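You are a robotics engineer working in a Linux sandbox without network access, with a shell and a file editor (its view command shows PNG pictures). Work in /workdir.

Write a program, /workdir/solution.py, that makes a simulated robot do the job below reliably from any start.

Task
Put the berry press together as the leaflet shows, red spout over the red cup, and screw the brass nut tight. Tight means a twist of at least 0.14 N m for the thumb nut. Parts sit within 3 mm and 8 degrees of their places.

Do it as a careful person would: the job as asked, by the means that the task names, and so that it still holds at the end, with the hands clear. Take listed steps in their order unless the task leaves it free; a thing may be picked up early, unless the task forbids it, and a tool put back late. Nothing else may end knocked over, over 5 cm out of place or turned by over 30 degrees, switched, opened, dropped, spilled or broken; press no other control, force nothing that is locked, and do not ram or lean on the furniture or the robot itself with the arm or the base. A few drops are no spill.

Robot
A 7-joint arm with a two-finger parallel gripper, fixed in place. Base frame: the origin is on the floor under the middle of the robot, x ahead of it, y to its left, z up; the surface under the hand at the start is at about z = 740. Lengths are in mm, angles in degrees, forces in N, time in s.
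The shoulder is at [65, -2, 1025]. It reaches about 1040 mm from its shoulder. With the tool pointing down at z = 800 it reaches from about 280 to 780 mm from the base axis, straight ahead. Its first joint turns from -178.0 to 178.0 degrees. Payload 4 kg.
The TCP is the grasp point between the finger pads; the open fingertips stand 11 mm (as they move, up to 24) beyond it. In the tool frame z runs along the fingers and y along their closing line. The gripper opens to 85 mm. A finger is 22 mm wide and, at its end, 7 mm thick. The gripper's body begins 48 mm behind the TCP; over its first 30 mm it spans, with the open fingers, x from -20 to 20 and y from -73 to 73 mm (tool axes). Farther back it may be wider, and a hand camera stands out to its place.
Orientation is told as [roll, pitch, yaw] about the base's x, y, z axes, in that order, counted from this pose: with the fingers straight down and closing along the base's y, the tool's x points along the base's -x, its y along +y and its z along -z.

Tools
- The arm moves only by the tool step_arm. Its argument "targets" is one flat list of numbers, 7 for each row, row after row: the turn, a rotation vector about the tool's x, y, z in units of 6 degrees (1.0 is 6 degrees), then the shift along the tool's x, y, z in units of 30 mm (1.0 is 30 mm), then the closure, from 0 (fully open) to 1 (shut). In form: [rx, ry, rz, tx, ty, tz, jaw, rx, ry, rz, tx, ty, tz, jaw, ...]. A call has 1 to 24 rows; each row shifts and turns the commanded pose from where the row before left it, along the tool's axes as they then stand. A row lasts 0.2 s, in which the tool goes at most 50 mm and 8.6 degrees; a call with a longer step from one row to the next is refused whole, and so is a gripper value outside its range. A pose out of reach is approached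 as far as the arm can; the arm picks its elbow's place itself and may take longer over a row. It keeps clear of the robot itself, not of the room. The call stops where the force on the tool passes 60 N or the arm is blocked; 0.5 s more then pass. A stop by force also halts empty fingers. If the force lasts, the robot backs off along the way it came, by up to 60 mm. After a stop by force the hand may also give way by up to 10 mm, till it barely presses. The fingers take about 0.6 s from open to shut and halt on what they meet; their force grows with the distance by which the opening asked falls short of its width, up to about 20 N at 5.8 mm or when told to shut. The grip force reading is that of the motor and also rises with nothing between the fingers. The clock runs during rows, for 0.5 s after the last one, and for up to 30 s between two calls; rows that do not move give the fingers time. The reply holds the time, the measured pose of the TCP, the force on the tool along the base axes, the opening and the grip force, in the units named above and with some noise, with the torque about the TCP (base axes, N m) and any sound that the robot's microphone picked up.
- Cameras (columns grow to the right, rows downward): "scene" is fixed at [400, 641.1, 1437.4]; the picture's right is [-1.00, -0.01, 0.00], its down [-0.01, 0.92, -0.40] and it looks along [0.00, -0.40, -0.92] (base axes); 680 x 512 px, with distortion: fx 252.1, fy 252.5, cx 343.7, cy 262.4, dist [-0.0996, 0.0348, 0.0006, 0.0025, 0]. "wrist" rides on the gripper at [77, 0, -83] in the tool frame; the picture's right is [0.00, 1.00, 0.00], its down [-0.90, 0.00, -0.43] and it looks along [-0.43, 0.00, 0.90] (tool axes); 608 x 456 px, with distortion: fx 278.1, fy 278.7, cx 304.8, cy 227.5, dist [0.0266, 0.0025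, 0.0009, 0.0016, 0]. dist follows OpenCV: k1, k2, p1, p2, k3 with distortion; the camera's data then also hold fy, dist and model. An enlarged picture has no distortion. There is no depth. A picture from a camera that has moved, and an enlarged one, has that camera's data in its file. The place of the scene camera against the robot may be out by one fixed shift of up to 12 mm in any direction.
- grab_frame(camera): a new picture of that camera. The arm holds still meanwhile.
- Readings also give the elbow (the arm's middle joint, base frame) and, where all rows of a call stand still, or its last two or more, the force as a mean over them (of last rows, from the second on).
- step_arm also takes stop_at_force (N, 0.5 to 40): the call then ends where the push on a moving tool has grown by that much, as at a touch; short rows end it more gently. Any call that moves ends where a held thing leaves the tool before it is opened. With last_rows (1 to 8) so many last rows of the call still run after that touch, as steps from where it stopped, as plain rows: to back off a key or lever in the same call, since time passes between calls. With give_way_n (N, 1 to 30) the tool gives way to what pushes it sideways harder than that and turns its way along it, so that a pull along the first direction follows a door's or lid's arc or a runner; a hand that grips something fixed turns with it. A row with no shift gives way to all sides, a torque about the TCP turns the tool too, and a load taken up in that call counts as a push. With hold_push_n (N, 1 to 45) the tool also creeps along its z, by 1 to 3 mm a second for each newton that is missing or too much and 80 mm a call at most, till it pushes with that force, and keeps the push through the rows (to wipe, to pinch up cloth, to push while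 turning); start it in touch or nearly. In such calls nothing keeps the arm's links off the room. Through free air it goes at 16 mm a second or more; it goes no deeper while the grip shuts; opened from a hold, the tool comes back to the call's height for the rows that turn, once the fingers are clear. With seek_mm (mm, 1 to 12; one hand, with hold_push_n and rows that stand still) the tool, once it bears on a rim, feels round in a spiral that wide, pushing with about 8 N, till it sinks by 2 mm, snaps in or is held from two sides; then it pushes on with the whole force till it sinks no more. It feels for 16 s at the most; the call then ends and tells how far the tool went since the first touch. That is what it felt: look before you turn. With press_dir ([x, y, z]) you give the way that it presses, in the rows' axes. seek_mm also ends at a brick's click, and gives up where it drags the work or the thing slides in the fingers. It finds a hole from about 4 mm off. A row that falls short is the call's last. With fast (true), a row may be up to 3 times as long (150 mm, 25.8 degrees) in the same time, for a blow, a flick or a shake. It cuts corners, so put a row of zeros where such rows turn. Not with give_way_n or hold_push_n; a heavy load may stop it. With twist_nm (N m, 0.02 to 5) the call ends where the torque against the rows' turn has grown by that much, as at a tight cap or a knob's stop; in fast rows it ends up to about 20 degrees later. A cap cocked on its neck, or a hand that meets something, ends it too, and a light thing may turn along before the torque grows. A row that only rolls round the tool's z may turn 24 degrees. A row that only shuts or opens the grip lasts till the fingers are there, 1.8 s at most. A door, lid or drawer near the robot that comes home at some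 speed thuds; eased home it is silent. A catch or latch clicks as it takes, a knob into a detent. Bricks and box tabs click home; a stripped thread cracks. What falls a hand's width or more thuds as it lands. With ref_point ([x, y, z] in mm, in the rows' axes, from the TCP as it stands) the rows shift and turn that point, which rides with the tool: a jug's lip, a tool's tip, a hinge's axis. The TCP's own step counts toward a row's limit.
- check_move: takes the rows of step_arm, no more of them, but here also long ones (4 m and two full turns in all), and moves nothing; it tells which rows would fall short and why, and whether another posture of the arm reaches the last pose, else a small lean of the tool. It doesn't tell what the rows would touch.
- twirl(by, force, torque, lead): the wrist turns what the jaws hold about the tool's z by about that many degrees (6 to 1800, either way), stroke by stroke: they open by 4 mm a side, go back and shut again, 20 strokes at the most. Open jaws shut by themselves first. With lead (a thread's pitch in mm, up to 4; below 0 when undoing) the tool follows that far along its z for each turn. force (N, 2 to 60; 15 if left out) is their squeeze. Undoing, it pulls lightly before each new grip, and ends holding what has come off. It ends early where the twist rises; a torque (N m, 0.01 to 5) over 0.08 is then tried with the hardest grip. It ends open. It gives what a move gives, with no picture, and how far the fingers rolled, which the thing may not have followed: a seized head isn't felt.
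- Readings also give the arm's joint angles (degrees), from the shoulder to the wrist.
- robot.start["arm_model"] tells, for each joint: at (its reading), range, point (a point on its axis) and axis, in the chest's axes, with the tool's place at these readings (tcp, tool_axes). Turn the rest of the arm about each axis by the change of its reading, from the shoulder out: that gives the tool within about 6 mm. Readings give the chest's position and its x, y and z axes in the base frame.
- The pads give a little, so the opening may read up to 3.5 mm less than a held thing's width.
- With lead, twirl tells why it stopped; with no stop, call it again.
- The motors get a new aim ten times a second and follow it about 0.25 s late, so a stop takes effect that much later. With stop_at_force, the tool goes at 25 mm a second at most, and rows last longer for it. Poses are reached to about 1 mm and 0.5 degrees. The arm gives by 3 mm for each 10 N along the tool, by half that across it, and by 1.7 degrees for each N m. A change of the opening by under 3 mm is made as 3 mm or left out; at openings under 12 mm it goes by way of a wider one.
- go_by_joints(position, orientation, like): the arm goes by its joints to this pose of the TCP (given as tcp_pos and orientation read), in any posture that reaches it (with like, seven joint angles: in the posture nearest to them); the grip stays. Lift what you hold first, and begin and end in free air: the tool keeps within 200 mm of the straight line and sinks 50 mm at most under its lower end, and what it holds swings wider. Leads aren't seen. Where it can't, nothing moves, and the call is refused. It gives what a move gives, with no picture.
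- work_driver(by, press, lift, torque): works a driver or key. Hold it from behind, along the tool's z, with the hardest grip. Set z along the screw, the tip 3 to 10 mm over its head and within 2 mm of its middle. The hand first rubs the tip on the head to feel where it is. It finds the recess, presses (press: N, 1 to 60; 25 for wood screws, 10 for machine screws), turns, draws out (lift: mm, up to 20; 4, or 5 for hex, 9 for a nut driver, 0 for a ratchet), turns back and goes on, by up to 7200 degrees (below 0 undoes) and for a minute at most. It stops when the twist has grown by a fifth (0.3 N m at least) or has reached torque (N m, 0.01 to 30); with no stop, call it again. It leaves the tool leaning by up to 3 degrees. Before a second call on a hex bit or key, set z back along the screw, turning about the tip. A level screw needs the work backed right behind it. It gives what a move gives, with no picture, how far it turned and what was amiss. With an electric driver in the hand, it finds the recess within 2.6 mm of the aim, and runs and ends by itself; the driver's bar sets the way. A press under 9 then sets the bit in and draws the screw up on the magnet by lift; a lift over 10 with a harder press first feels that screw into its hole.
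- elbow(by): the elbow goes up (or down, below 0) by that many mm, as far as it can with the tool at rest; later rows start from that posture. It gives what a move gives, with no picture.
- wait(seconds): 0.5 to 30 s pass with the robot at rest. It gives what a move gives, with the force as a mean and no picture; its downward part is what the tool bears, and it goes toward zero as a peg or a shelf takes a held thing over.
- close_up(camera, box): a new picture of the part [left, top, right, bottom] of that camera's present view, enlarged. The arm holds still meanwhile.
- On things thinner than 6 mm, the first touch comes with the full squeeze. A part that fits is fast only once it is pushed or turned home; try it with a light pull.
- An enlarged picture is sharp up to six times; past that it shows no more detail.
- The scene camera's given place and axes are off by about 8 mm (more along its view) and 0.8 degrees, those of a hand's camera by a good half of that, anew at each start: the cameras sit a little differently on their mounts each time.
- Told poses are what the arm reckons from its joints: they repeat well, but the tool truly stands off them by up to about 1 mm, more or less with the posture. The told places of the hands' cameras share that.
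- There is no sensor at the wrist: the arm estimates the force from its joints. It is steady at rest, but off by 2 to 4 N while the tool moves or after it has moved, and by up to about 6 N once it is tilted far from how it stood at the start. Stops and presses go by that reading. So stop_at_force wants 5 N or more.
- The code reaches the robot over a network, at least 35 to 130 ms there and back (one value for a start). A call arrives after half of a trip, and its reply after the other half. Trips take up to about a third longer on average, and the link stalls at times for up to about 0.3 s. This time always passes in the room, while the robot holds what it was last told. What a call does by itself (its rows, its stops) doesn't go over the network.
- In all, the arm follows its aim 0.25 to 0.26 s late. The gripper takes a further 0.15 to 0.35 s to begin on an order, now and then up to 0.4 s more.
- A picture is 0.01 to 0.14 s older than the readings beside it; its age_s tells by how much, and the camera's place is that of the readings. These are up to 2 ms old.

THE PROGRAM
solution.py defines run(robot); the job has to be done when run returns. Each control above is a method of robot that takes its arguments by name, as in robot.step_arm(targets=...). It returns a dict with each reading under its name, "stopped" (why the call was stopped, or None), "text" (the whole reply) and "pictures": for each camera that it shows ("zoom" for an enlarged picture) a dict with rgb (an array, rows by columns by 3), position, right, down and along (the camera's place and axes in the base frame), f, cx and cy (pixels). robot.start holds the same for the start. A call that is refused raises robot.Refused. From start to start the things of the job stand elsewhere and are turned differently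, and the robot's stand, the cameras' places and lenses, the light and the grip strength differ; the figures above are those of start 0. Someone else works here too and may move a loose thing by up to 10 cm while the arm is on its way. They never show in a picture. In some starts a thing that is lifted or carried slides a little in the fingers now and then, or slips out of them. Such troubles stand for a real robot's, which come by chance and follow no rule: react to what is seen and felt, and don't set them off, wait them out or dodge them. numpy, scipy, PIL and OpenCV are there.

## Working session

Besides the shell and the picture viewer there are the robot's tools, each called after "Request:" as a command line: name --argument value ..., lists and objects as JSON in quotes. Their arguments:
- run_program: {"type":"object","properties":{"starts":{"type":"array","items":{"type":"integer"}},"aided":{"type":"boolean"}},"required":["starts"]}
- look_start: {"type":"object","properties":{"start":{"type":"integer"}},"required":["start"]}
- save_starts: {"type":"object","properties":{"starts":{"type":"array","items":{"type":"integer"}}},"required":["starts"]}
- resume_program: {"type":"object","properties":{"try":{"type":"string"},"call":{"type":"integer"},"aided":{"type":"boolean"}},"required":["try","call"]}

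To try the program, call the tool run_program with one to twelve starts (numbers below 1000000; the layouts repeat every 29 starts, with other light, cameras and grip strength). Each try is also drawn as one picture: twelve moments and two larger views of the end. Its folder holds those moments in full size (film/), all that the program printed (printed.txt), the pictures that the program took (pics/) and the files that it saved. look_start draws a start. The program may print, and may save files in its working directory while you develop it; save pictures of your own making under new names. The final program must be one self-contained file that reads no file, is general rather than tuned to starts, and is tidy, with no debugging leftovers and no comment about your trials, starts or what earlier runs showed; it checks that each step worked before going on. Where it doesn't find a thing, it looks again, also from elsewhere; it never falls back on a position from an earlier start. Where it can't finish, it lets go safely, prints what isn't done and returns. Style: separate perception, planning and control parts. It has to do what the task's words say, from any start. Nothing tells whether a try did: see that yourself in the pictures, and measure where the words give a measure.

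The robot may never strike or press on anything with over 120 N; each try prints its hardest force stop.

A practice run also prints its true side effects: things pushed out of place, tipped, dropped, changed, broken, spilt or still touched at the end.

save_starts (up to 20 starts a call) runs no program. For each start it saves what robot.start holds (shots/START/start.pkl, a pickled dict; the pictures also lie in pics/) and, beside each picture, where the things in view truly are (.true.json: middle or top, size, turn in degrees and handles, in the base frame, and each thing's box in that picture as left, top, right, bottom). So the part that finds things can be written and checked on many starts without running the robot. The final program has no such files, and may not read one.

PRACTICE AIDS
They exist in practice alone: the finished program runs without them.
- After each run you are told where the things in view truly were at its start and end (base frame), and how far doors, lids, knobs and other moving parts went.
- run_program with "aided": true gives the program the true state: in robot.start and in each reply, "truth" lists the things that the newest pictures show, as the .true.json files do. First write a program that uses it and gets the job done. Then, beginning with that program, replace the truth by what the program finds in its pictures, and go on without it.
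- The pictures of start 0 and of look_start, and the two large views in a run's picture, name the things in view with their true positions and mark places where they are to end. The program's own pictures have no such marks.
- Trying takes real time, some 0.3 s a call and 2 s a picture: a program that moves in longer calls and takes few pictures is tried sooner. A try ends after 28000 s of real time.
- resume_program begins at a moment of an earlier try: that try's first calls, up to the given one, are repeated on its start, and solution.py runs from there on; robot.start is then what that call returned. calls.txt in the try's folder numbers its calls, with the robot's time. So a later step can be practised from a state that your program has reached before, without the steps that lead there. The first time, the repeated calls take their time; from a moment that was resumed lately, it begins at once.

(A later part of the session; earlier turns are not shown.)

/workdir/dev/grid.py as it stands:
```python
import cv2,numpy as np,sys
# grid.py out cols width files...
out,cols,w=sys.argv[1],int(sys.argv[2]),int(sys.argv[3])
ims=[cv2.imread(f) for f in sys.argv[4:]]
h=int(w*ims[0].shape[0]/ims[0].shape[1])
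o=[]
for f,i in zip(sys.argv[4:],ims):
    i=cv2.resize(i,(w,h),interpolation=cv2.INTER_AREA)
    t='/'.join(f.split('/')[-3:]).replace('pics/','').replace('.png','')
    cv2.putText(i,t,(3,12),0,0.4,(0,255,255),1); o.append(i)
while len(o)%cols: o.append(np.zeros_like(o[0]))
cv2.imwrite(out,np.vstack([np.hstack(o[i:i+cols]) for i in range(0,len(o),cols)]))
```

```bash
cd /workdir; cat src/60_arm.py
```

```text
# ======================================================================================
# Control
# ======================================================================================

class Mishap(Exception):
    """A step went wrong in a way that another attempt may mend."""


class Impasse(Exception):
    """The job can't be taken any further."""


class Arm:
    """Moves the tool and the jaws, keeping track of the commanded pose `aim`."""

    def __init__(self, robot):
        self.robot, self.reading = robot, robot.start
        self.reach = Kinematics(robot.start)
        self.aim = self.tool
        self.closure = 0.0

    @property
    def tool(self):
        return tool_pose(self.reading)

    @property
    def opening(self):
        return self.reading["grip_width"]

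    @property
    def joints(self):
        return np.array(self.reading["joint angles"], float)

    def order(self, control, **arguments):
        """Calls one of the robot's controls; a refusal counts as a mishap."""
        try:
            return getattr(self.robot, control)(**arguments)
        except self.robot.Refused as refusal:
            raise Mishap(f"the robot refused {control}: {refusal}") from None

    def rows(self, poses, pace):
        """The rows that lead through the poses, `pace` mm at a time, each with the pose it ends at."""
        steps, last = [], self.aim
        for pose in poses:
            distance, angle = separation(last, pose)
            count = int(max(distance / pace, angle / 8.4)) + 1
            legs = [between(last, pose, k / count) for k in range(count + 1)]
            for a, b in zip(legs, legs[1:]):
                step = untwist(inverse(a) @ b)
                steps.append((np.r_[step[3:] / 6, step[:3] / 30, self.closure].tolist(), b))
            last = pose
        return steps

    def follow(self, poses, pace=45.0, **options):
        """Goes through the poses; tells whether it came to the last one without a stop."""
        steps = self.rows(poses, pace)
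        for first in range(0, len(steps), 24):
            rows, ends = zip(*steps[first:first + 24])
            self.reading = self.order("step_arm", targets=sum(rows, []), **options)
            if self.reading["stopped"] or "out of reach" in self.reading["text"]:
                self.aim = self.tool
                return False
            self.aim = ends[-1]
        return True

    def settle(self):
        """Corrects the drift of `aim`, with the tool at rest in free air."""
        distance, angle = separation(self.aim, self.tool)
        self.aim = between(self.aim, self.tool, 0.9 if distance > 1.5 or angle > 0.8 else 0.35)

    def go(self, poses, pace=45.0):
        """Goes through free air along straight lines and comes to rest at the last pose."""
        if not self.follow([*poses, poses[-1], poses[-1]], pace):
            raise Mishap(f"the arm stopped short: {self.reading['stopped'] or 'out of reach'}")
        self.settle()

    def swing(self, goal, split=True):
        """Goes by the joints into the plain posture at the goal, in two legs if the tool would sink far on the way."""
        like, level = self.reach.posture(goal), min(self.aim[2, 3], goal[2, 3])
        if like is None:
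            raise Mishap("the arm can't reach there")
        lowest = min(self.reach.swing(self.joints, like), key=lambda pose: pose[2, 3])
        if split and lowest[2, 3] < level - 32 and self.reach.posture(self.reach.overhead(lowest, level)) is not None:
            self.swing(self.reach.overhead(lowest, level), split=False)
        angles = Rotation.from_matrix(goal[:3, :3] @ TOOL_DOWN).as_euler("xyz", degrees=True)
        try:
            self.reading = self.order("go_by_joints", position=goal[:3, 3].tolist(), orientation=angles.tolist(),
                                      like=like.tolist())
        except Mishap:
            self.go([self.reach.overhead(pose, level) for pose in self.reach.swing(self.joints, like)[3:-1:3]] + [goal])
            return
        self.aim = self.tool
        if self.reading["stopped"]:
            raise Mishap(f"the arm stopped short: {self.reading['stopped']}")

    def feel(self, goal, force=8.0):
        """Goes gently towards the goal; tells whether it got there. A true touch stops it twice at one place."""
        for attempt in range(6):
            start, way = self.aim, (goal - self.aim)[:3, 3]
            if self.follow([goal], 10, stop_at_force=force):
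                return True
            if "row's line" in (self.reading["stopped"] or ""):
                share = np.clip((self.tool - start)[:3, 3] @ way / (way @ way + 1e-6), -1, 1)
                self.aim = frame(start[:3, 3] + share * way, self.tool[:3, :3])
            if attempt and separation(start, self.aim)[0] < 1.5:
                break
        return False

    def jaws(self, opening):
        self.closure = float(np.clip(1 - opening / 85, 0, 1))
        self.reading = self.order("step_arm", targets=[0.0] * 6 + [self.closure])

    def meets_twist(self, torque):
        """Turns what the jaws hold a little; tells whether it resisted with that torque."""
        self.reading = self.order("twirl", by=30, force=15, torque=torque, lead=THREAD_PITCH)
        self.aim = self.tool
        return "rose to the torque" in (self.reading["stopped"] or "")


class Eyes:
    """Takes pictures with the hand camera."""

    def __init__(self, arm):
        self.arm, self.mount = arm, np.eye(4)
        self.lens = View(arm.robot.start["pictures"]["wrist"], self.mount)
        self.camera = inverse(arm.tool) @ self.lens.told

    def look(self, points=None, screens=()):
        """The present view, enlarged round the points if there are any."""
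        if points is None:
            picture = self.arm.order("grab_frame", camera="wrist")["pictures"]["wrist"]
        else:
            picture = self.arm.order("close_up", camera="wrist", box=self.box_round(points))["pictures"]["zoom"]
        view = View(picture, self.mount)
        view.screens = [hand_shape(min(self.arm.opening + 1, 85))[0].at(self.tool_at(view)), *screens]
        return view

    def tool_at(self, view):
        """The tool's pose at the moment of a view; after a move the arm still creeps a little."""
        return view.told @ inverse(self.camera)

    def box_round(self, points):
        size = self.lens.size
        pixels = np.clip(self.lens.project(points, self.arm.tool @ self.camera @ self.mount), 0, size)
        low, high = pixels.min(axis=0), pixels.max(axis=0)
        half = size / 2 * np.clip(np.max((high - low + 24) / size), 1 / 6, 1)
        centre = np.clip((low + high) / 2, half, size - half)
        return np.r_[centre - half, centre + half].astype(int).tolist()
```

```bash
cd /workdir; cat src/70_scout.py
```

```text
# ======================================================================================
# The job
# ======================================================================================

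class Scout:
    """Moves the camera about to find and measure things, and keeps the world up to date."""

    # For each picture of the survey: bearing from the foot's, radius, and the hand's facing and lean.
    STATIONS = ((32, 690, 40, 18), (18, 600, -75, 35), (0, 700, 0, 14), (-18, 560, 75, 35),
                (-30, 640, -45, 15), (-33, 420, 15, 30), (0, 420, 0, 30), (33, 470, 0, 30))

    def __init__(self, arm, world):
        self.arm, self.reach, self.world, self.eyes = arm, arm.reach, world, Eyes(arm)
        self.sightings, self.confirmed = {}, set()

    def travel(self, goal, opening=85):
        """Takes the empty hand up, round and down to the goal. From a start beside the mast it can't rise first."""
        arm, level = self.arm, self.world.travel_level
        up, over = (self.reach.overhead(pose, level) for pose in (arm.aim, goal))
        is_hemmed_in = not self.world.poses and arm.aim[2, 3] > level - 100 \
            and max(arm.joints[0], self.reach.bearing(arm.aim)) > self.reach.MAST_LIMIT
        if separation(arm.aim, up)[0] > 5 and not is_hemmed_in:
            arm.go([up])
        if abs(opening - arm.opening) > 2:
            arm.jaws(opening)
        arm.swing(over)
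        arm.go([goal])

    def tour(self, stations):
        """Pauses at each of the stations that the arm can get to."""
        for station in stations:
            with suppress(Mishap):
                self.travel(self.reach.overhead(station, 0))
                yield station

    def wide_views(self, stations):
        return (self.eyes.look() for _ in self.tour(stations))

    def find_foot(self):
        """A rough pose of the press's foot, from a pan across the table."""
        level, start, fits = self.world.travel_level + 20, self.reach.bearing(self.arm.tool), []
        pan = dict.fromkeys(np.clip(start + np.array([0, -45, 45, -90, 90]), -110, self.reach.MAST_LIMIT - 4))
        for view in self.wide_views(self.reach.polar(angle, 480, level) @ hand(0, 30) for angle in pan):
            centre = self.reach.polar(self.reach.bearing(view.pose), 650, self.world.table)[:3, 3]
            fits += detect(FOOT, Volume([view], centre, 420), [view])
            if any(fit.quality > LIKELY for fit in fits):
                break
        if not fits:
            raise Impasse("the press's foot is nowhere to be seen")
        return best_of(fits).pose

    def survey(self, foot, known=None):
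        """Looks at the table round the foot from all sides and notes the loose parts and what else stands there."""
        middle, world = self.reach.bearing(foot), self.world
        views = list(self.wide_views(self.reach.polar(middle + aside, radius, world.travel_level) @ hand(facing, lean)
                                     for aside, radius, facing, lean in self.STATIONS))
        if len(views) < 3:
            raise Impasse("the arm can't move over the table")
        if not world.poses:
            self.eyes.mount[:] = calibrate(views, self.eyes.camera)
        centre = self.reach.polar(middle, self.reach.radius(foot) - 80, world.table)[:3, 3]
        volume = Volume(views, centre, 520)
        for part in (FOOT, *PLACES):
            if part not in world.fitted and part is not known:
                self.sightings[part] = fits = detect(part, volume, views)
                best, rival = ([fit.quality for fit in fits] + [0, 0])[:2]
                if best > LIKELY:
                    world.note(part, fits[0].pose)
                self.confirmed.discard(part)
                if best > max(rival + 0.15, LIKELY):
                    self.confirmed.add(part)
        for view in views:
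            view.screens += [part.mesh.at(world.poses[part]) for part in self.confirmed]
        for fit in detect(BOARD, volume, views)[:1]:
            if fit.quality > LIKELY or fit.score > SURE:
                world.note(BOARD, fit.pose)
        world.poses.setdefault(FOOT, best_of([Fit(foot, DOUBTFUL), *self.sightings[FOOT]]).pose)
        clutter = carve(views, [part.mesh.at(pose) for part, pose in world.poses.items()], centre, 520)
        world.clutter = clutter[np.any(np.abs(apply(inverse(world.poses[FOOT]), clutter)[:, :2]) > (160, 90), axis=1)]

    def take_stock(self, foot, known=None):
        """Surveys the table for all but the `known` part, then looks closely at those whose places are in doubt."""
        self.survey(foot, known)
        if FOOT not in self.world.fitted:
            self.locate_foot()
        for part in PLACES:
            if part not in self.confirmed:
                self.locate(part)

    def close_view(self, part, pose, margin=6.0):
        outline = apply(pose, part.middle + (part.points - part.middle) * (1 + margin / part.radius))
        return self.eyes.look(outline, self.world.meshes(pose, part))

    def close_views(self, part, pose, stations):
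        """Enlarged pictures, from the next two stations, of the place where a part is expected."""
        views = [self.close_view(part, pose, 15) for _ in itertools.islice(self.tour(stations), 2)]
        if not views:
            raise Mishap(f"the camera can't get a view of the {part.name}")
        return views

    def guesses(self, part):
        """Where the part may be: its last known pose or its sightings, then what wider and wider searches turn up."""
        known = self.world.poses
        for last in [known[part]] if part in known else [fit.pose for fit in self.sightings[part][:3]]:
            yield last
            ground = at_height(last, self.world.table)
            views = list(itertools.islice(self.wide_views(viewpoints(self.reach, self.world, part, ground)), 3))
            fits = detect(part, Volume(views, ground[:3, 3], 240), views)
            yield from [fit.pose for fit in fits[:2] if fit.quality > 0.3]
        self.survey(known[FOOT])
        yield from [fit.pose for fit in self.sightings[part][:4]]

    def inspect(self, part, guess, enough):
        """The best fit of the part near the guess; one that isn't good `enough` is checked from two more sides."""
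        stations, doubt = viewpoints(self.reach, self.world, part, guess), self.world.doubts(part)
        views = self.close_views(part, guess, stations)
        fit = identify(part, guess, views, doubt)
        if DOUBTFUL < fit.quality < enough:
            fit = identify(part, fit.pose, views + self.close_views(part, fit.pose, stations), doubt)
        return fit

    def locate(self, part):
        """Finds the part and measures its pose.

        Away from a confirmed place a look-alike is likelier, so more proof is asked; but a part that has no
        such place yet must be on the table, and then the best of the passable fits is taken. Nothing is like
        the foot, which the fitted parts partly hide."""
        world, fits = self.world, []
        world.fitted.discard(part)
        last = world.poses[part] if part in self.confirmed else None
        for guess in self.guesses(part):
            is_near = last is not None and part.distance(guess, last) < 130
            with suppress(Mishap):
                fit = self.inspect(part, guess, FAIR if is_near else SURE)
                if fit.quality > (WEAK if part is FOOT else PASSABLE if is_near else GOOD):
                    break
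                fits.append(fit)
        else:
            if last is not None or not fits or best_of(fits).quality < PASSABLE:
                raise Impasse(f"the {part.name} is nowhere to be seen")
            fit = best_of(fits)
        if part not in world.poses or part.distance(fit.pose, world.poses[part]) > 25:
            world.clear(apply(fit.pose, part.points))
        world.note(part, fit.pose)
        self.confirmed.add(part)

    def locate_foot(self):
        """Measures the foot; if it has been moved, what stands on it went along, but the cups need a new look."""
        world, before = self.world, self.world.poses[FOOT]
        self.locate(FOOT)
        world.table, move = world.poses[FOOT][2, 3], world.poses[FOOT] @ inverse(before)
        world.poses.update({part: move @ world.poses[part] for part in world.fitted})
        world.fitted.add(FOOT)
        if separation(before, world.poses[FOOT])[0] > 4:
            world.fitted -= set(CUPS)

    def locate_square(self):
        """Measures how the square end of the fitted auger is turned."""
        auger = self.world.poses[AUGER]
        views = self.close_views(SQUARE, auger, viewpoints(self.reach, self.world, SQUARE, auger))
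        fits = [measure(SQUARE, auger @ turn(Z, yaw), views, 1.0, spin=6) for yaw in range(0, 90, 15)]
        fit = max(fits, key=lambda fit: fit.score)
        self.world.poses[AUGER] = frame(place_of(self.world, AUGER)[:3, 3]) @ turn(Z, bearing(fit.pose[:3, 0]))
```

Request:
run_program --starts '[232,233,234,235,236,237,238,239,240,241,242,243]'

```text
start 232: the program ran to its end; ended at 1223 s after 585 calls; force stops 0; side effects: none; picture: runs/047_start232/film.png
truly, at the start (base frame, mm): berry press foot middle [456.0, 532.0, 854.0], turned -40.0 degrees; pulp cup middle [252.0, 440.0, 769.0], turned -169.0 degrees; juice cup middle [422.0, 171.0, 769.0], turned -15.0 degrees; press bowl middle [239.0, 788.0, 773.0], turned 43.0 degrees; cone sieve middle [134.0, 593.0, 774.0], turned -71.0 degrees; auger middle [483.0, 274.0, 806.0], turned -42.0 degrees; hopper middle [627.0, 327.0, 755.0], turned -90.0 degrees; berry press crank middle [365.0, 348.0, 762.0], turned -113.0 degrees; thumb nut middle [581.0, 184.0, 749.0], turned 152.0 degrees; drying board middle [500.0, 260.0, 763.0], turned -42.0 degrees; egg box lid middle [665.0, -70.0, 814.0], turned to -0.0 degrees (shut 0.0, open 150.0); egg box middle [665.0, -71.0, 773.0], turned 145.0 degrees
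truly, at the end (base frame, mm): berry press foot middle [456.0, 532.0, 854.0], turned -40.0 degrees; pulp cup middle [387.0, 590.0, 785.0], turned -164.0 degrees; juice cup middle [526.0, 474.0, 785.0], turned -25.0 degrees; press bowl middle [455.0, 533.0, 857.0], turned -40.0 degrees; cone sieve middle [456.0, 533.0, 874.0], turned -174.0 degrees; auger middle [457.0, 533.0, 898.0], turned -67.0 degrees; hopper middle [456.0, 532.0, 916.0], turned -54.0 degrees; berry press crank middle [474.0, 493.0, 957.0], turned -67.0 degrees; thumb nut middle [456.0, 532.0, 964.0], turned -168.0 degrees; drying board middle [500.0, 260.0, 763.0], turned -42.0 degrees; leaflet middle [601.0, 673.0, 873.0], turned -44.0 degrees
truly, parts that move: egg box lid turns from 0 (shut) to 150 (open) degrees: -0 at the start, -0 to -0 on the way, -0 at the end
The press is put together and its nut is tight.

start 233: the program ran to its end; ended at 1091 s after 528 calls; force stops 0; side effects: none; picture: runs/047_start233/film.png
truly, at the start (base frame, mm): berry press foot middle [477.0, 535.0, 854.0], turned -44.0 degrees; pulp cup middle [232.0, 539.0, 769.0], turned -141.0 degrees; juice cup middle [380.0, 417.0, 769.0], turned 91.0 degrees; press bowl middle [278.0, 785.0, 773.0], turned 53.0 degrees; cone sieve middle [167.0, 621.0, 774.0], turned 80.0 degrees; auger middle [480.0, 163.0, 794.0], turned 48.0 degrees; hopper middle [655.0, 371.0, 755.0], turned -143.0 degrees; berry press crank middle [313.0, 484.0, 762.0], turned 61.0 degrees; thumb nut middle [584.0, 300.0, 749.0], turned 130.0 degrees; drying board middle [520.0, 220.0, 763.0], turned -19.0 degrees
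truly, at the end (base frame, mm): berry press foot middle [477.0, 535.0, 854.0], turned -44.0 degrees; pulp cup middle [414.0, 598.0, 785.0], turned 115.0 degrees; juice cup middle [543.0, 472.0, 785.0], turned 61.0 degrees; press bowl middle [477.0, 536.0, 857.0], turned -44.0 degrees; cone sieve middle [477.0, 535.0, 874.0], turned -11.0 degrees; auger middle [477.0, 536.0, 898.0], turned 122.0 degrees; hopper middle [477.0, 535.0, 916.0], turned -127.0 degrees; berry press crank middle [500.0, 499.0, 957.0], turned -59.0 degrees; thumb nut middle [477.0, 535.0, 964.0], turned 146.0 degrees; leaflet middle [623.0, 685.0, 873.0], turned -48.0 degrees
truly, parts that move: egg box lid turns from 0 (shut) to 150 (open) degrees: -0 at the start, -0 to -0 on the way, -0 at the end
The press is put together and its nut is tight.

start 234: the program ran to its end; ended at 994 s after 491 calls; force stops 0; side effects: none; picture: runs/047_start234/film.png
truly, at the start (base frame, mm): berry press foot middle [399.0, 472.0, 854.0], turned -47.0 degrees; pulp cup middle [306.0, 378.0, 769.0], turned -9.0 degrees; juice cup middle [405.0, 145.0, 769.0], turned -123.0 degrees; press bowl middle [216.0, 647.0, 773.0], turned 135.0 degrees; cone sieve middle [102.0, 519.0, 774.0], turned -33.0 degrees; auger middle [375.0, 291.0, 794.0], turned -170.0 degrees; hopper middle [573.0, 337.0, 755.0], turned -118.0 degrees; berry press crank middle [206.0, 365.0, 762.0], turned -36.0 degrees; thumb nut middle [624.0, 224.0, 749.0], turned 54.0 degrees
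truly, at the end (base frame, mm): berry press foot middle [399.0, 472.0, 854.0], turned -47.0 degrees; pulp cup middle [339.0, 538.0, 785.0], turned 3.0 degrees; juice cup middle [460.0, 406.0, 785.0], turned -126.0 degrees; press bowl middle [398.0, 472.0, 857.0], turned -49.0 degrees; cone sieve middle [399.0, 471.0, 874.0], turned -36.0 degrees; auger middle [399.0, 472.0, 898.0], turned 157.0 degrees; hopper middle [399.0, 472.0, 916.0], turned -105.0 degrees; berry press crank middle [382.0, 432.0, 957.0], turned -113.0 degrees; thumb nut middle [399.0, 472.0, 964.0], turned 96.0 degrees; leaflet middle [549.0, 634.0, 873.0], turned -47.0 degrees; drying board middle [479.0, 192.0, 763.0], turned -45.0 degrees
truly, parts that move: egg box lid turns from 0 (shut) to 150 (open) degrees: -0 at the start, -0 to -0 on the way, -0 at the end
The press is put together and its nut is tight.

start 235: the program ran to its end; ended at 953 s after 474 calls; force stops 0; side effects: none; picture: runs/047_start235/film.png
truly, at the start (base frame, mm): berry press foot middle [476.0, 496.0, 854.0], turned -51.0 degrees; pulp cup middle [133.0, 539.0, 769.0], turned 93.0 degrees; juice cup middle [470.0, 152.0, 769.0], turned -120.0 degrees; press bowl middle [219.0, 724.0, 773.0], turned 54.0 degrees; cone sieve middle [63.0, 633.0, 774.0], turned 44.0 degrees; auger middle [359.0, 258.0, 794.0], turned -124.0 degrees; hopper middle [655.0, 338.0, 755.0], turned 118.0 degrees; berry press crank middle [256.0, 436.0, 762.0], turned -112.0 degrees; thumb nut middle [569.0, 166.0, 754.0], turned -45.0 degrees; green hood middle [57.0, 750.0, 765.0], turned -45.0 degrees; orange feeding bottle middle [145.0, 831.0, 799.0], turned -45.0 degrees
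truly, at the end (base frame, mm): berry press foot middle [476.0, 496.0, 854.0], turned -50.0 degrees; pulp cup middle [419.0, 565.0, 785.0], turned -18.0 degrees; juice cup middle [533.0, 427.0, 785.0], turned -126.0 degrees; press bowl middle [475.0, 497.0, 857.0], turned -50.0 degrees; cone sieve middle [476.0, 496.0, 874.0], turned -83.0 degrees; auger middle [476.0, 496.0, 898.0], turned 169.0 degrees; hopper middle [476.0, 495.0, 916.0], turned 158.0 degrees; berry press crank middle [468.0, 453.0, 957.0], turned -101.0 degrees; thumb nut middle [476.0, 496.0, 964.0], turned -3.0 degrees; leaflet middle [589.0, 675.0, 873.0], turned -44.0 degrees; drying board middle [515.0, 228.0, 763.0], turned -45.0 degrees
truly, parts that move: egg box lid turns from 0 (shut) to 150 (open) degrees: -0 at the start, -0 to -0 on the way, -0 at the end
The press is put together and its nut is tight.

start 236: the program ran to its end; ended at 1043 s after 500 calls; force stops 0; side effects: none; picture: runs/047_start236/film.png
truly, at the start (base frame, mm): berry press foot middle [746.0, 202.0, 854.0], turned -85.0 degrees; pulp cup middle [538.0, 359.0, 769.0], turned 171.0 degrees; juice cup middle [575.0, 81.0, 769.0], turned 68.0 degrees; press bowl middle [744.0, 470.0, 773.0], turned -118.0 degrees; cone sieve middle [548.0, 473.0, 774.0], turned -107.0 degrees; auger middle [497.0, -34.0, 794.0], turned 140.0 degrees; hopper middle [745.0, -36.0, 755.0], turned -149.0 degrees; berry press crank middle [603.0, 181.0, 762.0], turned -28.0 degrees; thumb nut middle [534.0, -114.0, 753.0], turned -109.0 degrees; drying board middle [575.0, -53.0, 763.0], turned -90.0 degrees; egg box lid middle [471.0, -370.0, 814.0], turned to -0.0 degrees (shut 0.0,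 open 150.0); egg box middle [470.0, -370.0, 773.0], turned 100.0 degrees
truly, at the end (base frame, mm): berry press foot middle [746.0, 202.0, 854.0], turned -85.0 degrees; pulp cup middle [740.0, 292.0, 785.0], turned 145.0 degrees; juice cup middle [755.0, 113.0, 785.0], turned 43.0 degrees; press bowl middle [747.0, 204.0, 857.0], turned -85.0 degrees; cone sieve middle [747.0, 202.0, 874.0], turned -69.0 degrees; auger middle [746.0, 202.0, 898.0], turned 112.0 degrees; hopper middle [747.0, 202.0, 916.0], turned -128.0 degrees; berry press crank middle [786.0, 218.0, 957.0], turned 22.0 degrees; thumb nut middle [746.0, 202.0, 964.0], turned 70.0 degrees; leaflet middle [941.0, 184.0, 873.0], turned -90.0 degrees; drying board middle [575.0, -53.0, 763.0], turned -90.0 degrees
truly, parts that move: egg box lid turns from 0 (shut) to 150 (open) degrees: -0 at the start, -0 to -0 on the way, -0 at the end
The press is put together and its nut is tight.

start 237: the program ran to its end; ended at 1018 s after 494 calls; force stops 0; side effects: none; picture: runs/047_start237/film.png
truly, at the start (base frame, mm): berry press foot middle [340.0, 600.0, 854.0], turned -47.0 degrees; pulp cup middle [255.0, 504.0, 769.0], turned -27.0 degrees; juice cup middle [418.0, 239.0, 769.0], turned 107.0 degrees; press bowl middle [152.0, 774.0, 773.0], turned -22.0 degrees; cone sieve middle [124.0, 553.0, 774.0], turned -46.0 degrees; auger middle [209.0, 414.0, 794.0], turned -55.0 degrees; hopper middle [581.0, 452.0, 755.0], turned -54.0 degrees; berry press crank middle [324.0, 375.0, 762.0], turned -135.0 degrees; thumb nut middle [485.0, 366.0, 761.0], turned 84.0 degrees; drying board middle [473.0, 336.0, 763.0], turned -53.0 degrees
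truly, at the end (base frame, mm): berry press foot middle [340.0, 600.0, 854.0], turned -47.0 degrees; pulp cup middle [280.0, 666.0, 785.0], turned -45.0 degrees; juice cup middle [401.0, 533.0, 785.0], turned 90.0 degrees; press bowl middle [339.0, 600.0, 857.0], turned -47.0 degrees; cone sieve middle [339.0, 600.0, 874.0], turned -64.0 degrees; auger middle [340.0, 600.0, 898.0], turned -104.0 degrees; hopper middle [339.0, 599.0, 916.0], turned 4.0 degrees; berry press crank middle [382.0, 589.0, 957.0], turned -14.0 degrees; thumb nut middle [340.0, 600.0, 964.0], turned 112.0 degrees; drying board middle [473.0, 336.0, 763.0], turned -53.0 degrees; leaflet middle [452.0, 788.0, 873.0], turned -50.0 degrees
truly, parts that move: egg box lid turns from 0 (shut) to 150 (open) degrees: -0 at the start, -0 to -0 on the way, -0 at the end
The press is put together and its nut is tight.

start 238: the program ran to its end; ended at 1307 s after 585 calls; force stops 0; side effects: none; picture: runs/047_start238/film.png
truly, at the start (base frame, mm): berry press foot middle [504.0, 439.0, 854.0], turned -56.0 degrees; pulp cup middle [388.0, 617.0, 769.0], turned 55.0 degrees; juice cup middle [431.0, 301.0, 769.0], turned 63.0 degrees; press bowl middle [293.0, 763.0, 773.0], turned -145.0 degrees; cone sieve middle [188.0, 560.0, 774.0], turned 61.0 degrees; auger middle [413.0, 245.0, 772.0], turned -132.0 degrees; hopper middle [666.0, 287.0, 755.0], turned 148.0 degrees; berry press crank middle [297.0, 407.0, 762.0], turned 44.0 degrees; thumb nut middle [530.0, 141.0, 752.0], turned 57.0 degrees; egg box lid middle [700.0, -106.0, 814.0], turned to -0.0 degrees (shut 0.0, open 150.0); drying board middle [516.0, 207.0, 763.0], turned -75.0 degrees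; egg box middle [700.0, -106.0, 773.0], turned 145.0 degrees
truly, at the end (base frame, mm): berry press foot middle [504.0, 439.0, 854.0], turned -56.0 degrees; pulp cup middle [453.0, 514.0, 785.0], turned 0.0 degrees; juice cup middle [554.0, 365.0, 785.0], turned 37.0 degrees; press bowl middle [502.0, 440.0, 857.0], turned -56.0 degrees; cone sieve middle [503.0, 439.0, 874.0], turned -177.0 degrees; auger middle [503.0, 439.0, 898.0], turned 7.0 degrees; hopper middle [503.0, 438.0, 916.0], turned 167.0 degrees; berry press crank middle [546.0, 444.0, 957.0], turned 7.0 degrees; thumb nut middle [504.0, 439.0, 964.0], turned 7.0 degrees; leaflet middle [661.0, 587.0, 873.0], turned -50.0 degrees; drying board middle [516.0, 207.0, 763.0], turned -75.0 degrees
truly, parts that move: egg box lid turns from 0 (shut) to 150 (open) degrees: -0 at the start, -0 to -0 on the way, -0 at the end
The press is put together and its nut is tight.

start 239: the program ran to its end; ended at 1088 s after 523 calls; force stops 0; side effects: none; picture: runs/047_start239/film.png
truly, at the start (base frame, mm): berry press foot middle [435.0, 513.0, 854.0], turned -45.0 degrees; pulp cup middle [163.0, 643.0, 769.0], turned -15.0 degrees; juice cup middle [359.0, 376.0, 769.0], turned 134.0 degrees; press bowl middle [260.0, 745.0, 773.0], turned 154.0 degrees; cone sieve middle [111.0, 503.0, 774.0], turned 102.0 degrees; auger middle [450.0, 168.0, 794.0], turned 146.0 degrees; hopper middle [586.0, 326.0, 755.0], turned -147.0 degrees; berry press crank middle [262.0, 475.0, 762.0], turned 173.0 degrees; thumb nut middle [609.0, 206.0, 749.0], turned -83.0 degrees; green hood middle [57.0, 750.0, 765.0], turned -45.0 degrees
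truly, at the end (base frame, mm): berry press foot middle [435.0, 513.0, 854.0], turned -45.0 degrees; pulp cup middle [372.0, 576.0, 785.0], turned -91.0 degrees; juice cup middle [500.0, 448.0, 785.0], turned 179.0 degrees; press bowl middle [434.0, 513.0, 857.0], turned -45.0 degrees; cone sieve middle [436.0, 512.0, 874.0], turned -2.0 degrees; auger middle [436.0, 513.0, 898.0], turned -124.0 degrees; hopper middle [436.0, 513.0, 916.0], turned -103.0 degrees; berry press crank middle [411.0, 477.0, 957.0], turned -124.0 degrees; thumb nut middle [435.0, 513.0, 964.0], turned -38.0 degrees; leaflet middle [608.0, 618.0, 873.0], turned -46.0 degrees; drying board middle [499.0, 210.0, 763.0], turned -40.0 degrees
truly, parts that move: egg box lid turns from 0 (shut) to 150 (open) degrees: -0 at the start, -0 to -0 on the way, -0 at the end
The press is put together and its nut is tight.

start 240: the program ran to its end; ended at 999 s after 481 calls; force stops 0; side effects: none; picture: runs/047_start240/film.png
truly, at the start (base frame, mm): berry press foot middle [489.0, 529.0, 854.0], turned -46.0 degrees; pulp cup middle [228.0, 595.0, 769.0], turned -37.0 degrees; juice cup middle [341.0, 389.0, 769.0], turned -130.0 degrees; press bowl middle [289.0, 704.0, 773.0], turned -28.0 degrees; cone sieve middle [294.0, 512.0, 774.0], turned 51.0 degrees; auger middle [595.0, 150.0, 763.0], turned 92.0 degrees; hopper middle [651.0, 344.0, 755.0], turned -3.0 degrees; berry press crank middle [430.0, 346.0, 762.0], turned 86.0 degrees; thumb nut middle [503.0, 157.0, 749.0], turned -177.0 degrees; egg box lid middle [736.0, -70.0, 814.0], turned to -0.0 degrees (shut 0.0, open 150.0); drying board middle [529.0, 273.0, 763.0], turned -49.0 degrees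; egg box middle [735.0, -71.0, 773.0], turned 145.0 degrees
truly, at the end (base frame, mm): berry press foot middle [488.0, 529.0, 854.0], turned -46.0 degrees; pulp cup middle [426.0, 595.0, 785.0], turned -62.0 degrees; juice cup middle [551.0, 465.0, 785.0], turned -155.0 degrees; press bowl middle [487.0, 530.0, 857.0], turned -46.0 degrees; cone sieve middle [489.0, 529.0, 874.0], turned 35.0 degrees; auger middle [488.0, 529.0, 898.0], turned 107.0 degrees; hopper middle [488.0, 530.0, 916.0], turned 12.0 degrees; berry press crank middle [530.0, 542.0, 957.0], turned 17.0 degrees; thumb nut middle [488.0, 529.0, 964.0], turned -174.0 degrees; leaflet middle [630.0, 681.0, 873.0], turned -39.0 degrees; orange feeding bottle middle [216.0, 831.0, 799.0], turned -45.0 degrees
truly, parts that move: egg box lid turns from 0 (shut) to 150 (open) degrees: -0 at the start, -0 to -0 on the way, -0 at the end
The press is put together and its nut is tight.

start 241: the program ran to its end; ended at 1051 s after 509 calls; force stops 0; side effects: none; picture: runs/047_start241/film.png
truly, at the start (base frame, mm): berry press foot middle [314.0, 489.0, 854.0], turned 131.0 degrees; pulp cup middle [174.0, 435.0, 769.0], turned -174.0 degrees; juice cup middle [284.0, 319.0, 769.0], turned 11.0 degrees; press bowl middle [162.0, 670.0, 773.0], turned 39.0 degrees; cone sieve middle [-10.0, 670.0, 774.0], turned 136.0 degrees; auger middle [358.0, 243.0, 806.0], turned -45.0 degrees; hopper middle [482.0, 355.0, 755.0], turned 127.0 degrees; berry press crank middle [80.0, 485.0, 762.0], turned 49.0 degrees; thumb nut middle [462.0, 227.0, 749.0], turned 80.0 degrees; drying board middle [373.0, 228.0, 763.0], turned -45.0 degrees; egg box lid middle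 [524.0, -70.0, 814.0], turned to -0.0 degrees (shut 0.0, open 150.0)
truly, at the end (base frame, mm): berry press foot middle [314.0, 489.0, 854.0], turned 132.0 degrees; pulp cup middle [372.0, 422.0, 785.0], turned 129.0 degrees; juice cup middle [253.0, 556.0, 785.0], turned -119.0 degrees; press bowl middle [314.0, 487.0, 857.0], turned 132.0 degrees; cone sieve middle [314.0, 488.0, 874.0], turned 27.0 degrees; auger middle [314.0, 488.0, 898.0], turned -64.0 degrees; hopper middle [313.0, 488.0, 916.0], turned 139.0 degrees; berry press crank middle [295.0, 527.0, 957.0], turned 116.0 degrees; thumb nut middle [314.0, 489.0, 964.0], turned 147.0 degrees; leaflet middle [457.0, 679.0, 873.0], turned -46.0 degrees; drying board middle [373.0, 228.0, 763.0], turned -45.0 degrees
truly, parts that move: egg box lid turns from 0 (shut) to 150 (open) degrees: -0 at the start, -0 to -0 on the way, -0 at the end
The press is put together and its nut is tight.

start 242: the program ran to its end; ended at 946 s after 473 calls; force stops 0; side effects: none; picture: runs/047_start242/film.png
truly, at the start (base frame, mm): berry press foot middle [405.0, 451.0, 854.0], turned -38.0 degrees; pulp cup middle [144.0, 379.0, 769.0], turned -36.0 degrees; juice cup middle [207.0, 443.0, 769.0], turned -39.0 degrees; press bowl middle [159.0, 633.0, 773.0], turned 5.0 degrees; cone sieve middle [63.0, 471.0, 774.0], turned 175.0 degrees; auger middle [317.0, 173.0, 794.0], turned 72.0 degrees; hopper middle [566.0, 284.0, 755.0], turned -18.0 degrees; berry press crank middle [323.0, 335.0, 762.0], turned -19.0 degrees; thumb nut middle [378.0, 231.0, 749.0], turned -147.0 degrees; leaflet middle [522.0, 600.0, 873.0], turned -45.0 degrees; drying board middle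 [444.0, 157.0, 763.0], turned -45.0 degrees
truly, at the end (base frame, mm): berry press foot middle [405.0, 451.0, 854.0], turned -38.0 degrees; pulp cup middle [334.0, 508.0, 785.0], turned -179.0 degrees; press bowl middle [404.0, 453.0, 857.0], turned -38.0 degrees; cone sieve middle [404.0, 451.0, 874.0], turned 46.0 degrees; auger middle [404.0, 452.0, 898.0], turned 5.0 degrees; hopper middle [405.0, 451.0, 916.0], turned 33.0 degrees; berry press crank middle [447.0, 456.0, 958.0], turned 5.0 degrees; thumb nut middle [405.0, 451.0, 964.0], turned -96.0 degrees; leaflet middle [522.0, 600.0, 873.0], turned -45.0 degrees
truly, parts that move: egg box lid turns from 0 (shut) to 150 (open) degrees: -0 at the start, -0 to -0 on the way, -0 at the end
The press is put together and its nut is tight.

start 243: the program ran to its end; ended at 1078 s after 518 calls; force stops 0; side effects: none; picture: runs/047_start243/film.png
truly, at the start (base frame, mm): berry press foot middle [448.0, 603.0, 854.0], turned -43.0 degrees; pulp cup middle [447.0, 385.0, 769.0], turned -24.0 degrees; juice cup middle [287.0, 402.0, 769.0], turned 145.0 degrees; press bowl middle [222.0, 729.0, 773.0], turned -40.0 degrees; cone sieve middle [218.0, 553.0, 774.0], turned 12.0 degrees; auger middle [474.0, 219.0, 794.0], turned -109.0 degrees; hopper middle [613.0, 393.0, 755.0], turned 150.0 degrees; berry press crank middle [340.0, 482.0, 762.0], turned 111.0 degrees; thumb nut middle [361.0, 315.0, 749.0], turned 22.0 degrees; egg box lid middle [665.0, 0.0, 814.0], turned to -0.0 degrees (shut 0.0, open 150.0); egg box middle [665.0, 0.0, 773.0], turned 145.0 degrees; drying board middle [515.0, 298.0, 763.0], turned -45.0 degrees
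truly, at the end (base frame, mm): berry press foot middle [448.0, 603.0, 854.0], turned -43.0 degrees; pulp cup middle [381.0, 665.0, 785.0], turned -97.0 degrees; juice cup middle [513.0, 542.0, 785.0], turned -108.0 degrees; press bowl middle [447.0, 604.0, 857.0], turned -43.0 degrees; cone sieve middle [449.0, 603.0, 874.0], turned -16.0 degrees; auger middle [448.0, 603.0, 898.0], turned -34.0 degrees; hopper middle [448.0, 603.0, 916.0], turned 164.0 degrees; berry press crank middle [472.0, 639.0, 957.0], turned 56.0 degrees; thumb nut middle [448.0, 603.0, 964.0], turned -36.0 degrees; leaflet middle [596.0, 732.0, 873.0], turned -45.0 degrees; drying board middle [515.0, 298.0, 763.0], turned -45.0 degrees
truly, parts that move: egg box lid turns from 0 (shut) to 150 (open) degrees: -0 at the start, -0 to -0 on the way, -0 at the end
The press is put together and its nut is tight.
```

```bash
cd /workdir; ls runs/047_start242/pics | tail -8; python - <<'E'
from PIL import Image
import glob
out=Image.new('RGB',(1200,1260))
for r,s in enumerate((233,240,242)):
    f=sorted(glob.glob(f'runs/047_start{s}/film/*.png'))
    for i,x in enumerate((f[0],f[-1])):
        im=Image.open(x);W,H=im.size
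        c=im.crop((int(W*.18),int(H*.28),int(W*.62),int(H*.28+W*.44*.7))).resize((600,420),Image.LANCZOS)
        out.paste(c,(i*600,r*420))
out.save('/tmp/b047.png')
E
```

```text
392_zoom.json
392_zoom.png
396_zoom.json
396_zoom.png
515_zoom.json
515_zoom.png
519_zoom.json
519_zoom.png
```

View /tmp/b047.png

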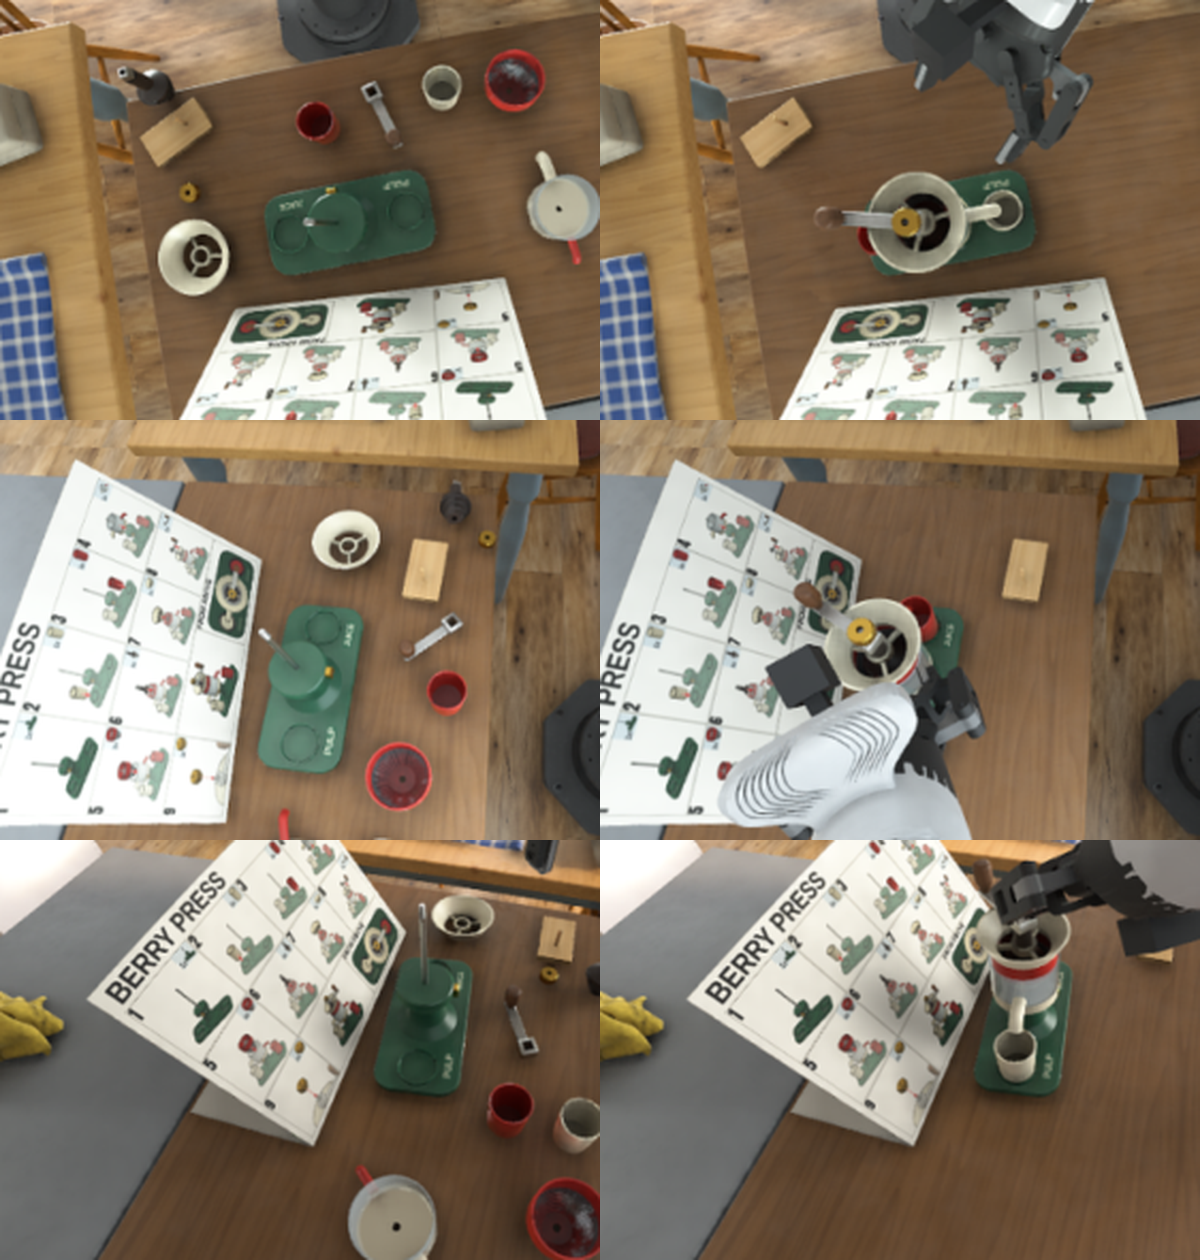

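View /workdir/runs/047_start242/film.png

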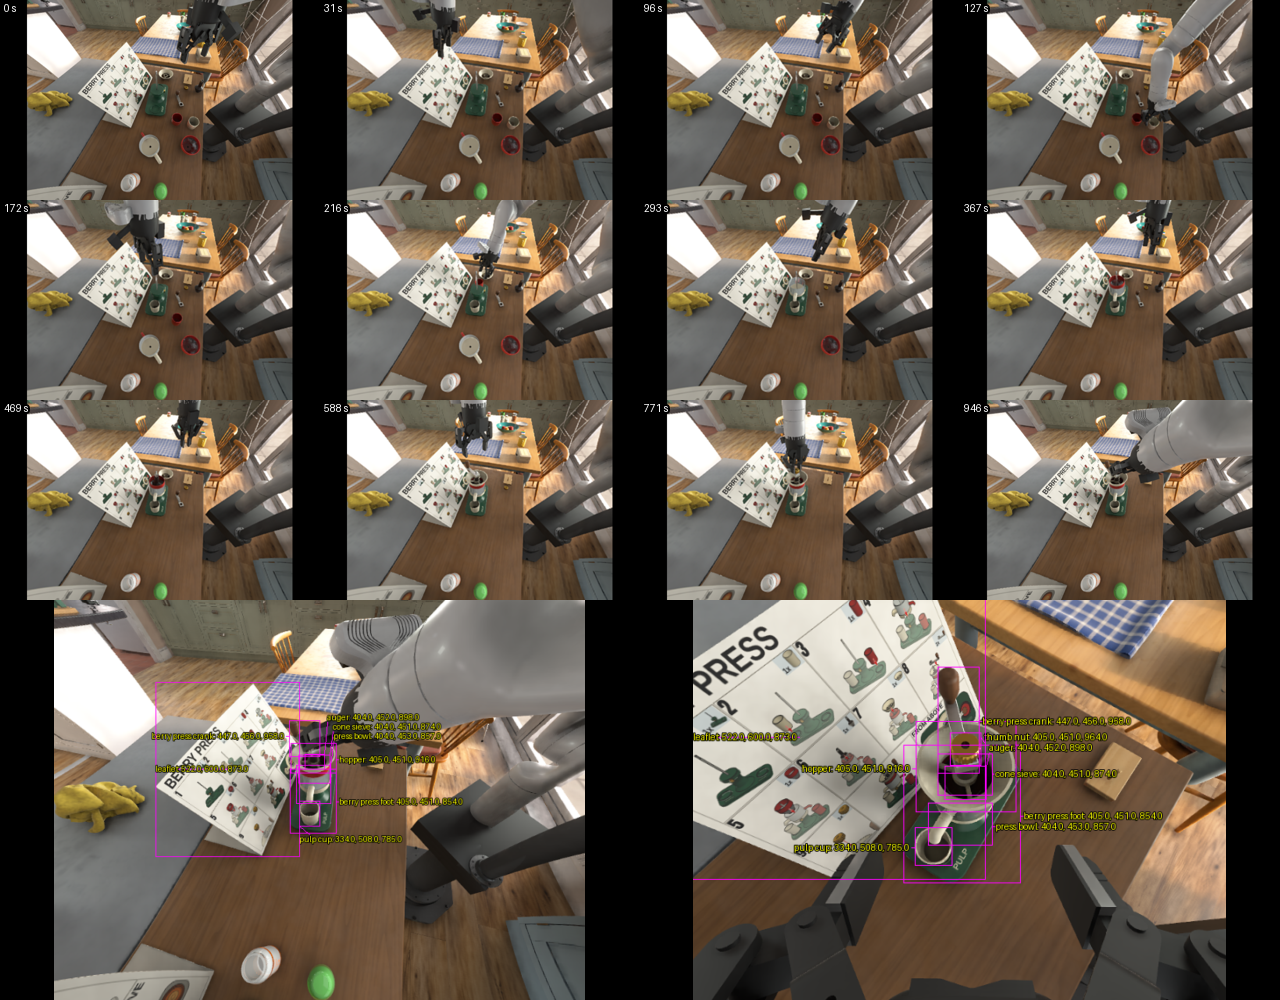

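```bash
cd /workdir; ls runs/047_start242/pics/*.png | tail -16 | tr '\n' ' '; python dev/grid.py /tmp/j242.png 4 320 $(ls runs/047_start242/pics/*.png | tail -16)
```

```text
runs/047_start242/pics/343_zoom.png runs/047_start242/pics/352_zoom.png runs/047_start242/pics/355_zoom.png runs/047_start242/pics/358_zoom.png runs/047_start242/pics/361_zoom.png runs/047_start242/pics/367_zoom.png runs/047_start242/pics/369_zoom.png runs/047_start242/pics/373_zoom.png runs/047_start242/pics/377_zoom.png runs/047_start242/pics/378_zoom.png runs/047_start242/pics/381_zoom.png runs/047_start242/pics/383_zoom.png runs/047_start242/pics/392_zoom.png runs/047_start242/pics/396_zoom.png runs/047_start242/pics/515_zoom.png runs/047_start242/pics/519_zoom.png 
```

View /tmp/j242.png

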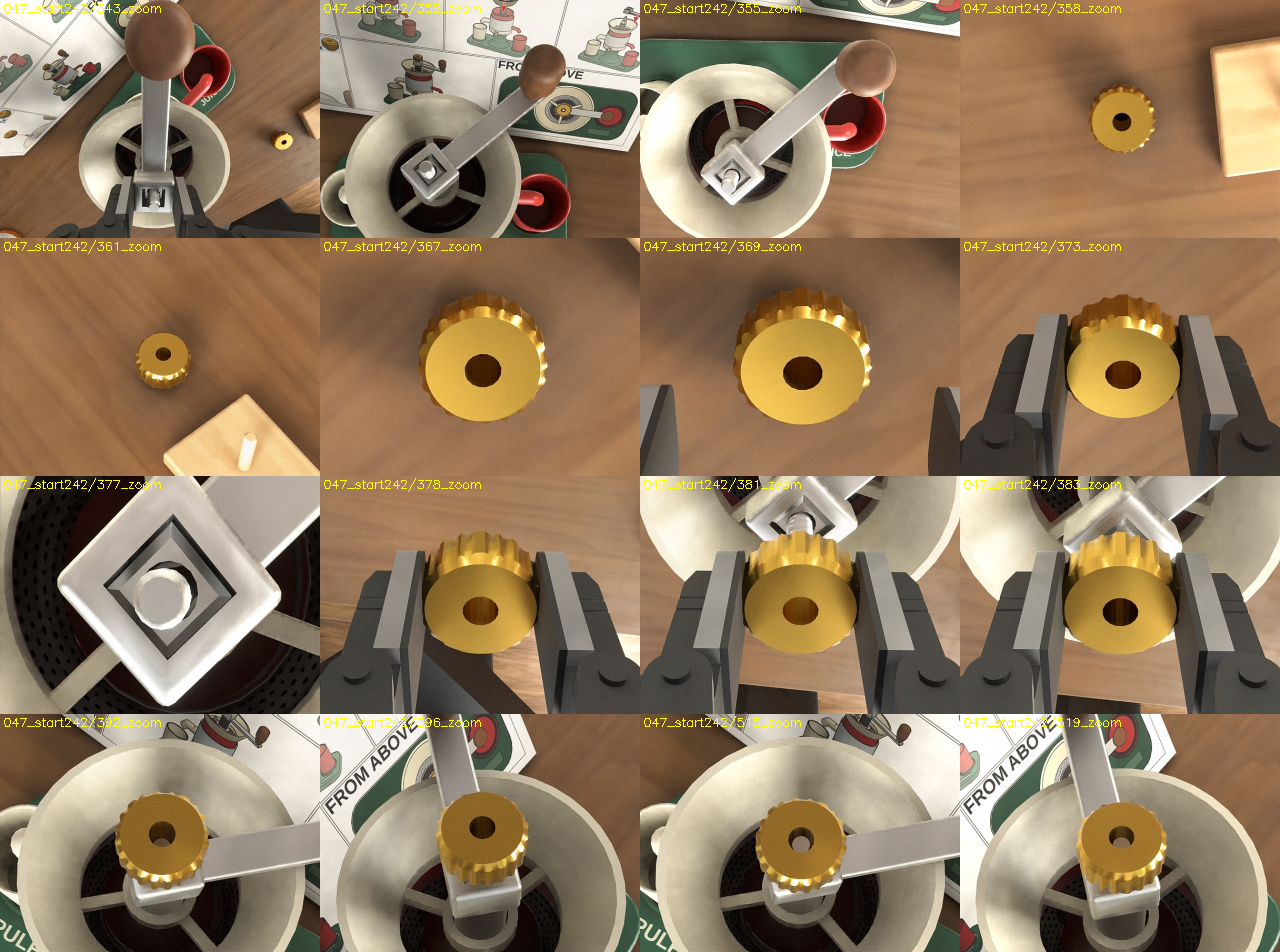

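```bash
cd /workdir; for d in runs/046_start* runs/047_start*; do echo $d calls $(wc -l < $d/calls.txt) wide $(grep -c grab_frame $d/calls.txt) zoom $(grep -c close_up $d/calls.txt) twirl $(grep -c twirl $d/calls.txt) late_wide: $(grep grab_frame $d/calls.txt | awk '$1>45{printf "%s ",$1}'); done; cat runs/047_start242/pics/373_zoom.json | head -c 600; head -5 runs/047_start242/calls.txt; cat dev/grid.py
```

```text
runs/046_start220 calls 511 wide 9 zoom 104 twirl 1 late_wide:
runs/046_start221 calls 557 wide 12 zoom 110 twirl 1 late_wide: 101 105 108
runs/046_start222 calls 479 wide 9 zoom 96 twirl 1 late_wide:
runs/046_start223 calls 514 wide 12 zoom 101 twirl 1 late_wide: 132 135 139
runs/046_start224 calls 493 wide 9 zoom 100 twirl 1 late_wide:
runs/046_start225 calls 480 wide 9 zoom 96 twirl 1 late_wide:
runs/046_start226 calls 517 wide 9 zoom 102 twirl 1 late_wide:
runs/046_start227 calls 516 wide 9 zoom 98 twirl 2 late_wide:
runs/046_start228 calls 483 wide 9 zoom 96 twirl 1 late_wide:
runs/046_start229 calls 479 wide 9 zoom 96 twirl 1 late_wide:
runs/046_start230 calls 554 wide 12 zoom 111 twirl 1 late_wide: 268 272 276
runs/046_start231 calls 549 wide 15 zoom 109 twirl 1 late_wide: 185 188 191 219 222 225
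runs/047_start232 calls 585 wide 9 zoom 121 twirl 1 late_wide:
runs/047_start233 calls 528 wide 12 zoom 102 twirl 1 late_wide: 177 180 183
runs/047_start234 calls 490 wide 9 zoom 96 twirl 1 late_wide:
runs/047_start235 calls 474 wide 9 zoom 96 twirl 1 late_wide:
runs/047_start236 calls 500 wide 11 zoom 96 twirl 1 late_wide:
runs/047_start237 calls 494 wide 9 zoom 98 twirl 1 late_wide:
runs/047_start238 calls 585 wide 17 zoom 114 twirl 1 late_wide: 165 168 172 246 249 252
runs/047_start239 calls 522 wide 9 zoom 106 twirl 1 late_wide:
runs/047_start240 calls 480 wide 11 zoom 95 twirl 1 late_wide:
runs/047_start241 calls 508 wide 12 zoom 102 twirl 1 late_wide: 58 61 64
runs/047_start242 calls 472 wide 9 zoom 96 twirl 1 late_wide:
runs/047_start243 calls 518 wide 14 zoom 102 twirl 1 late_wide: 184 187 190
{"position": [454.1, 231.9, 902.7], "right": [-0.001, -1.0, 0.0034], "down": [-0.9063, 0.0024, 0.4227], "along": [-0.4227, -0.0027, -0.9063], "f": 963.3, "cx": 283.0, "cy": 29.7, "age_s": 0.047}1 6.8 s go_by_joints
2 7.9 s step_arm
3 8.0 s grab_frame
4 14.9 s go_by_joints
5 16.1 s step_arm
import cv2,numpy as np,sys
# grid.py out cols width files...
out,cols,w=sys.argv[1],int(sys.argv[2]),int(sys.argv[3])
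ims=[cv2.imread(f) for f in sys.argv[4:]]
h=int(w*ims[0].shape[0]/ims[0].shape[1])
o=[]
for f,i in zip(sys.argv[4:],ims):
    i=cv2.resize(i,(w,h),interpolation=cv2.INTER_AREA)
    t='/'.join(f.split('/')[-3:]).replace('pics/','').replace('.png','')
    cv2.putText(i,t,(3,12),0,0.4,(0,255,255),1); o.append(i)
while len(o)%cols: o.append(np.zeros_like(o[0]))
cv2.imwrite(out,np.vstack([np.hstack(o[i:i+cols]) for i in range(0,len(o),cols)]))
```

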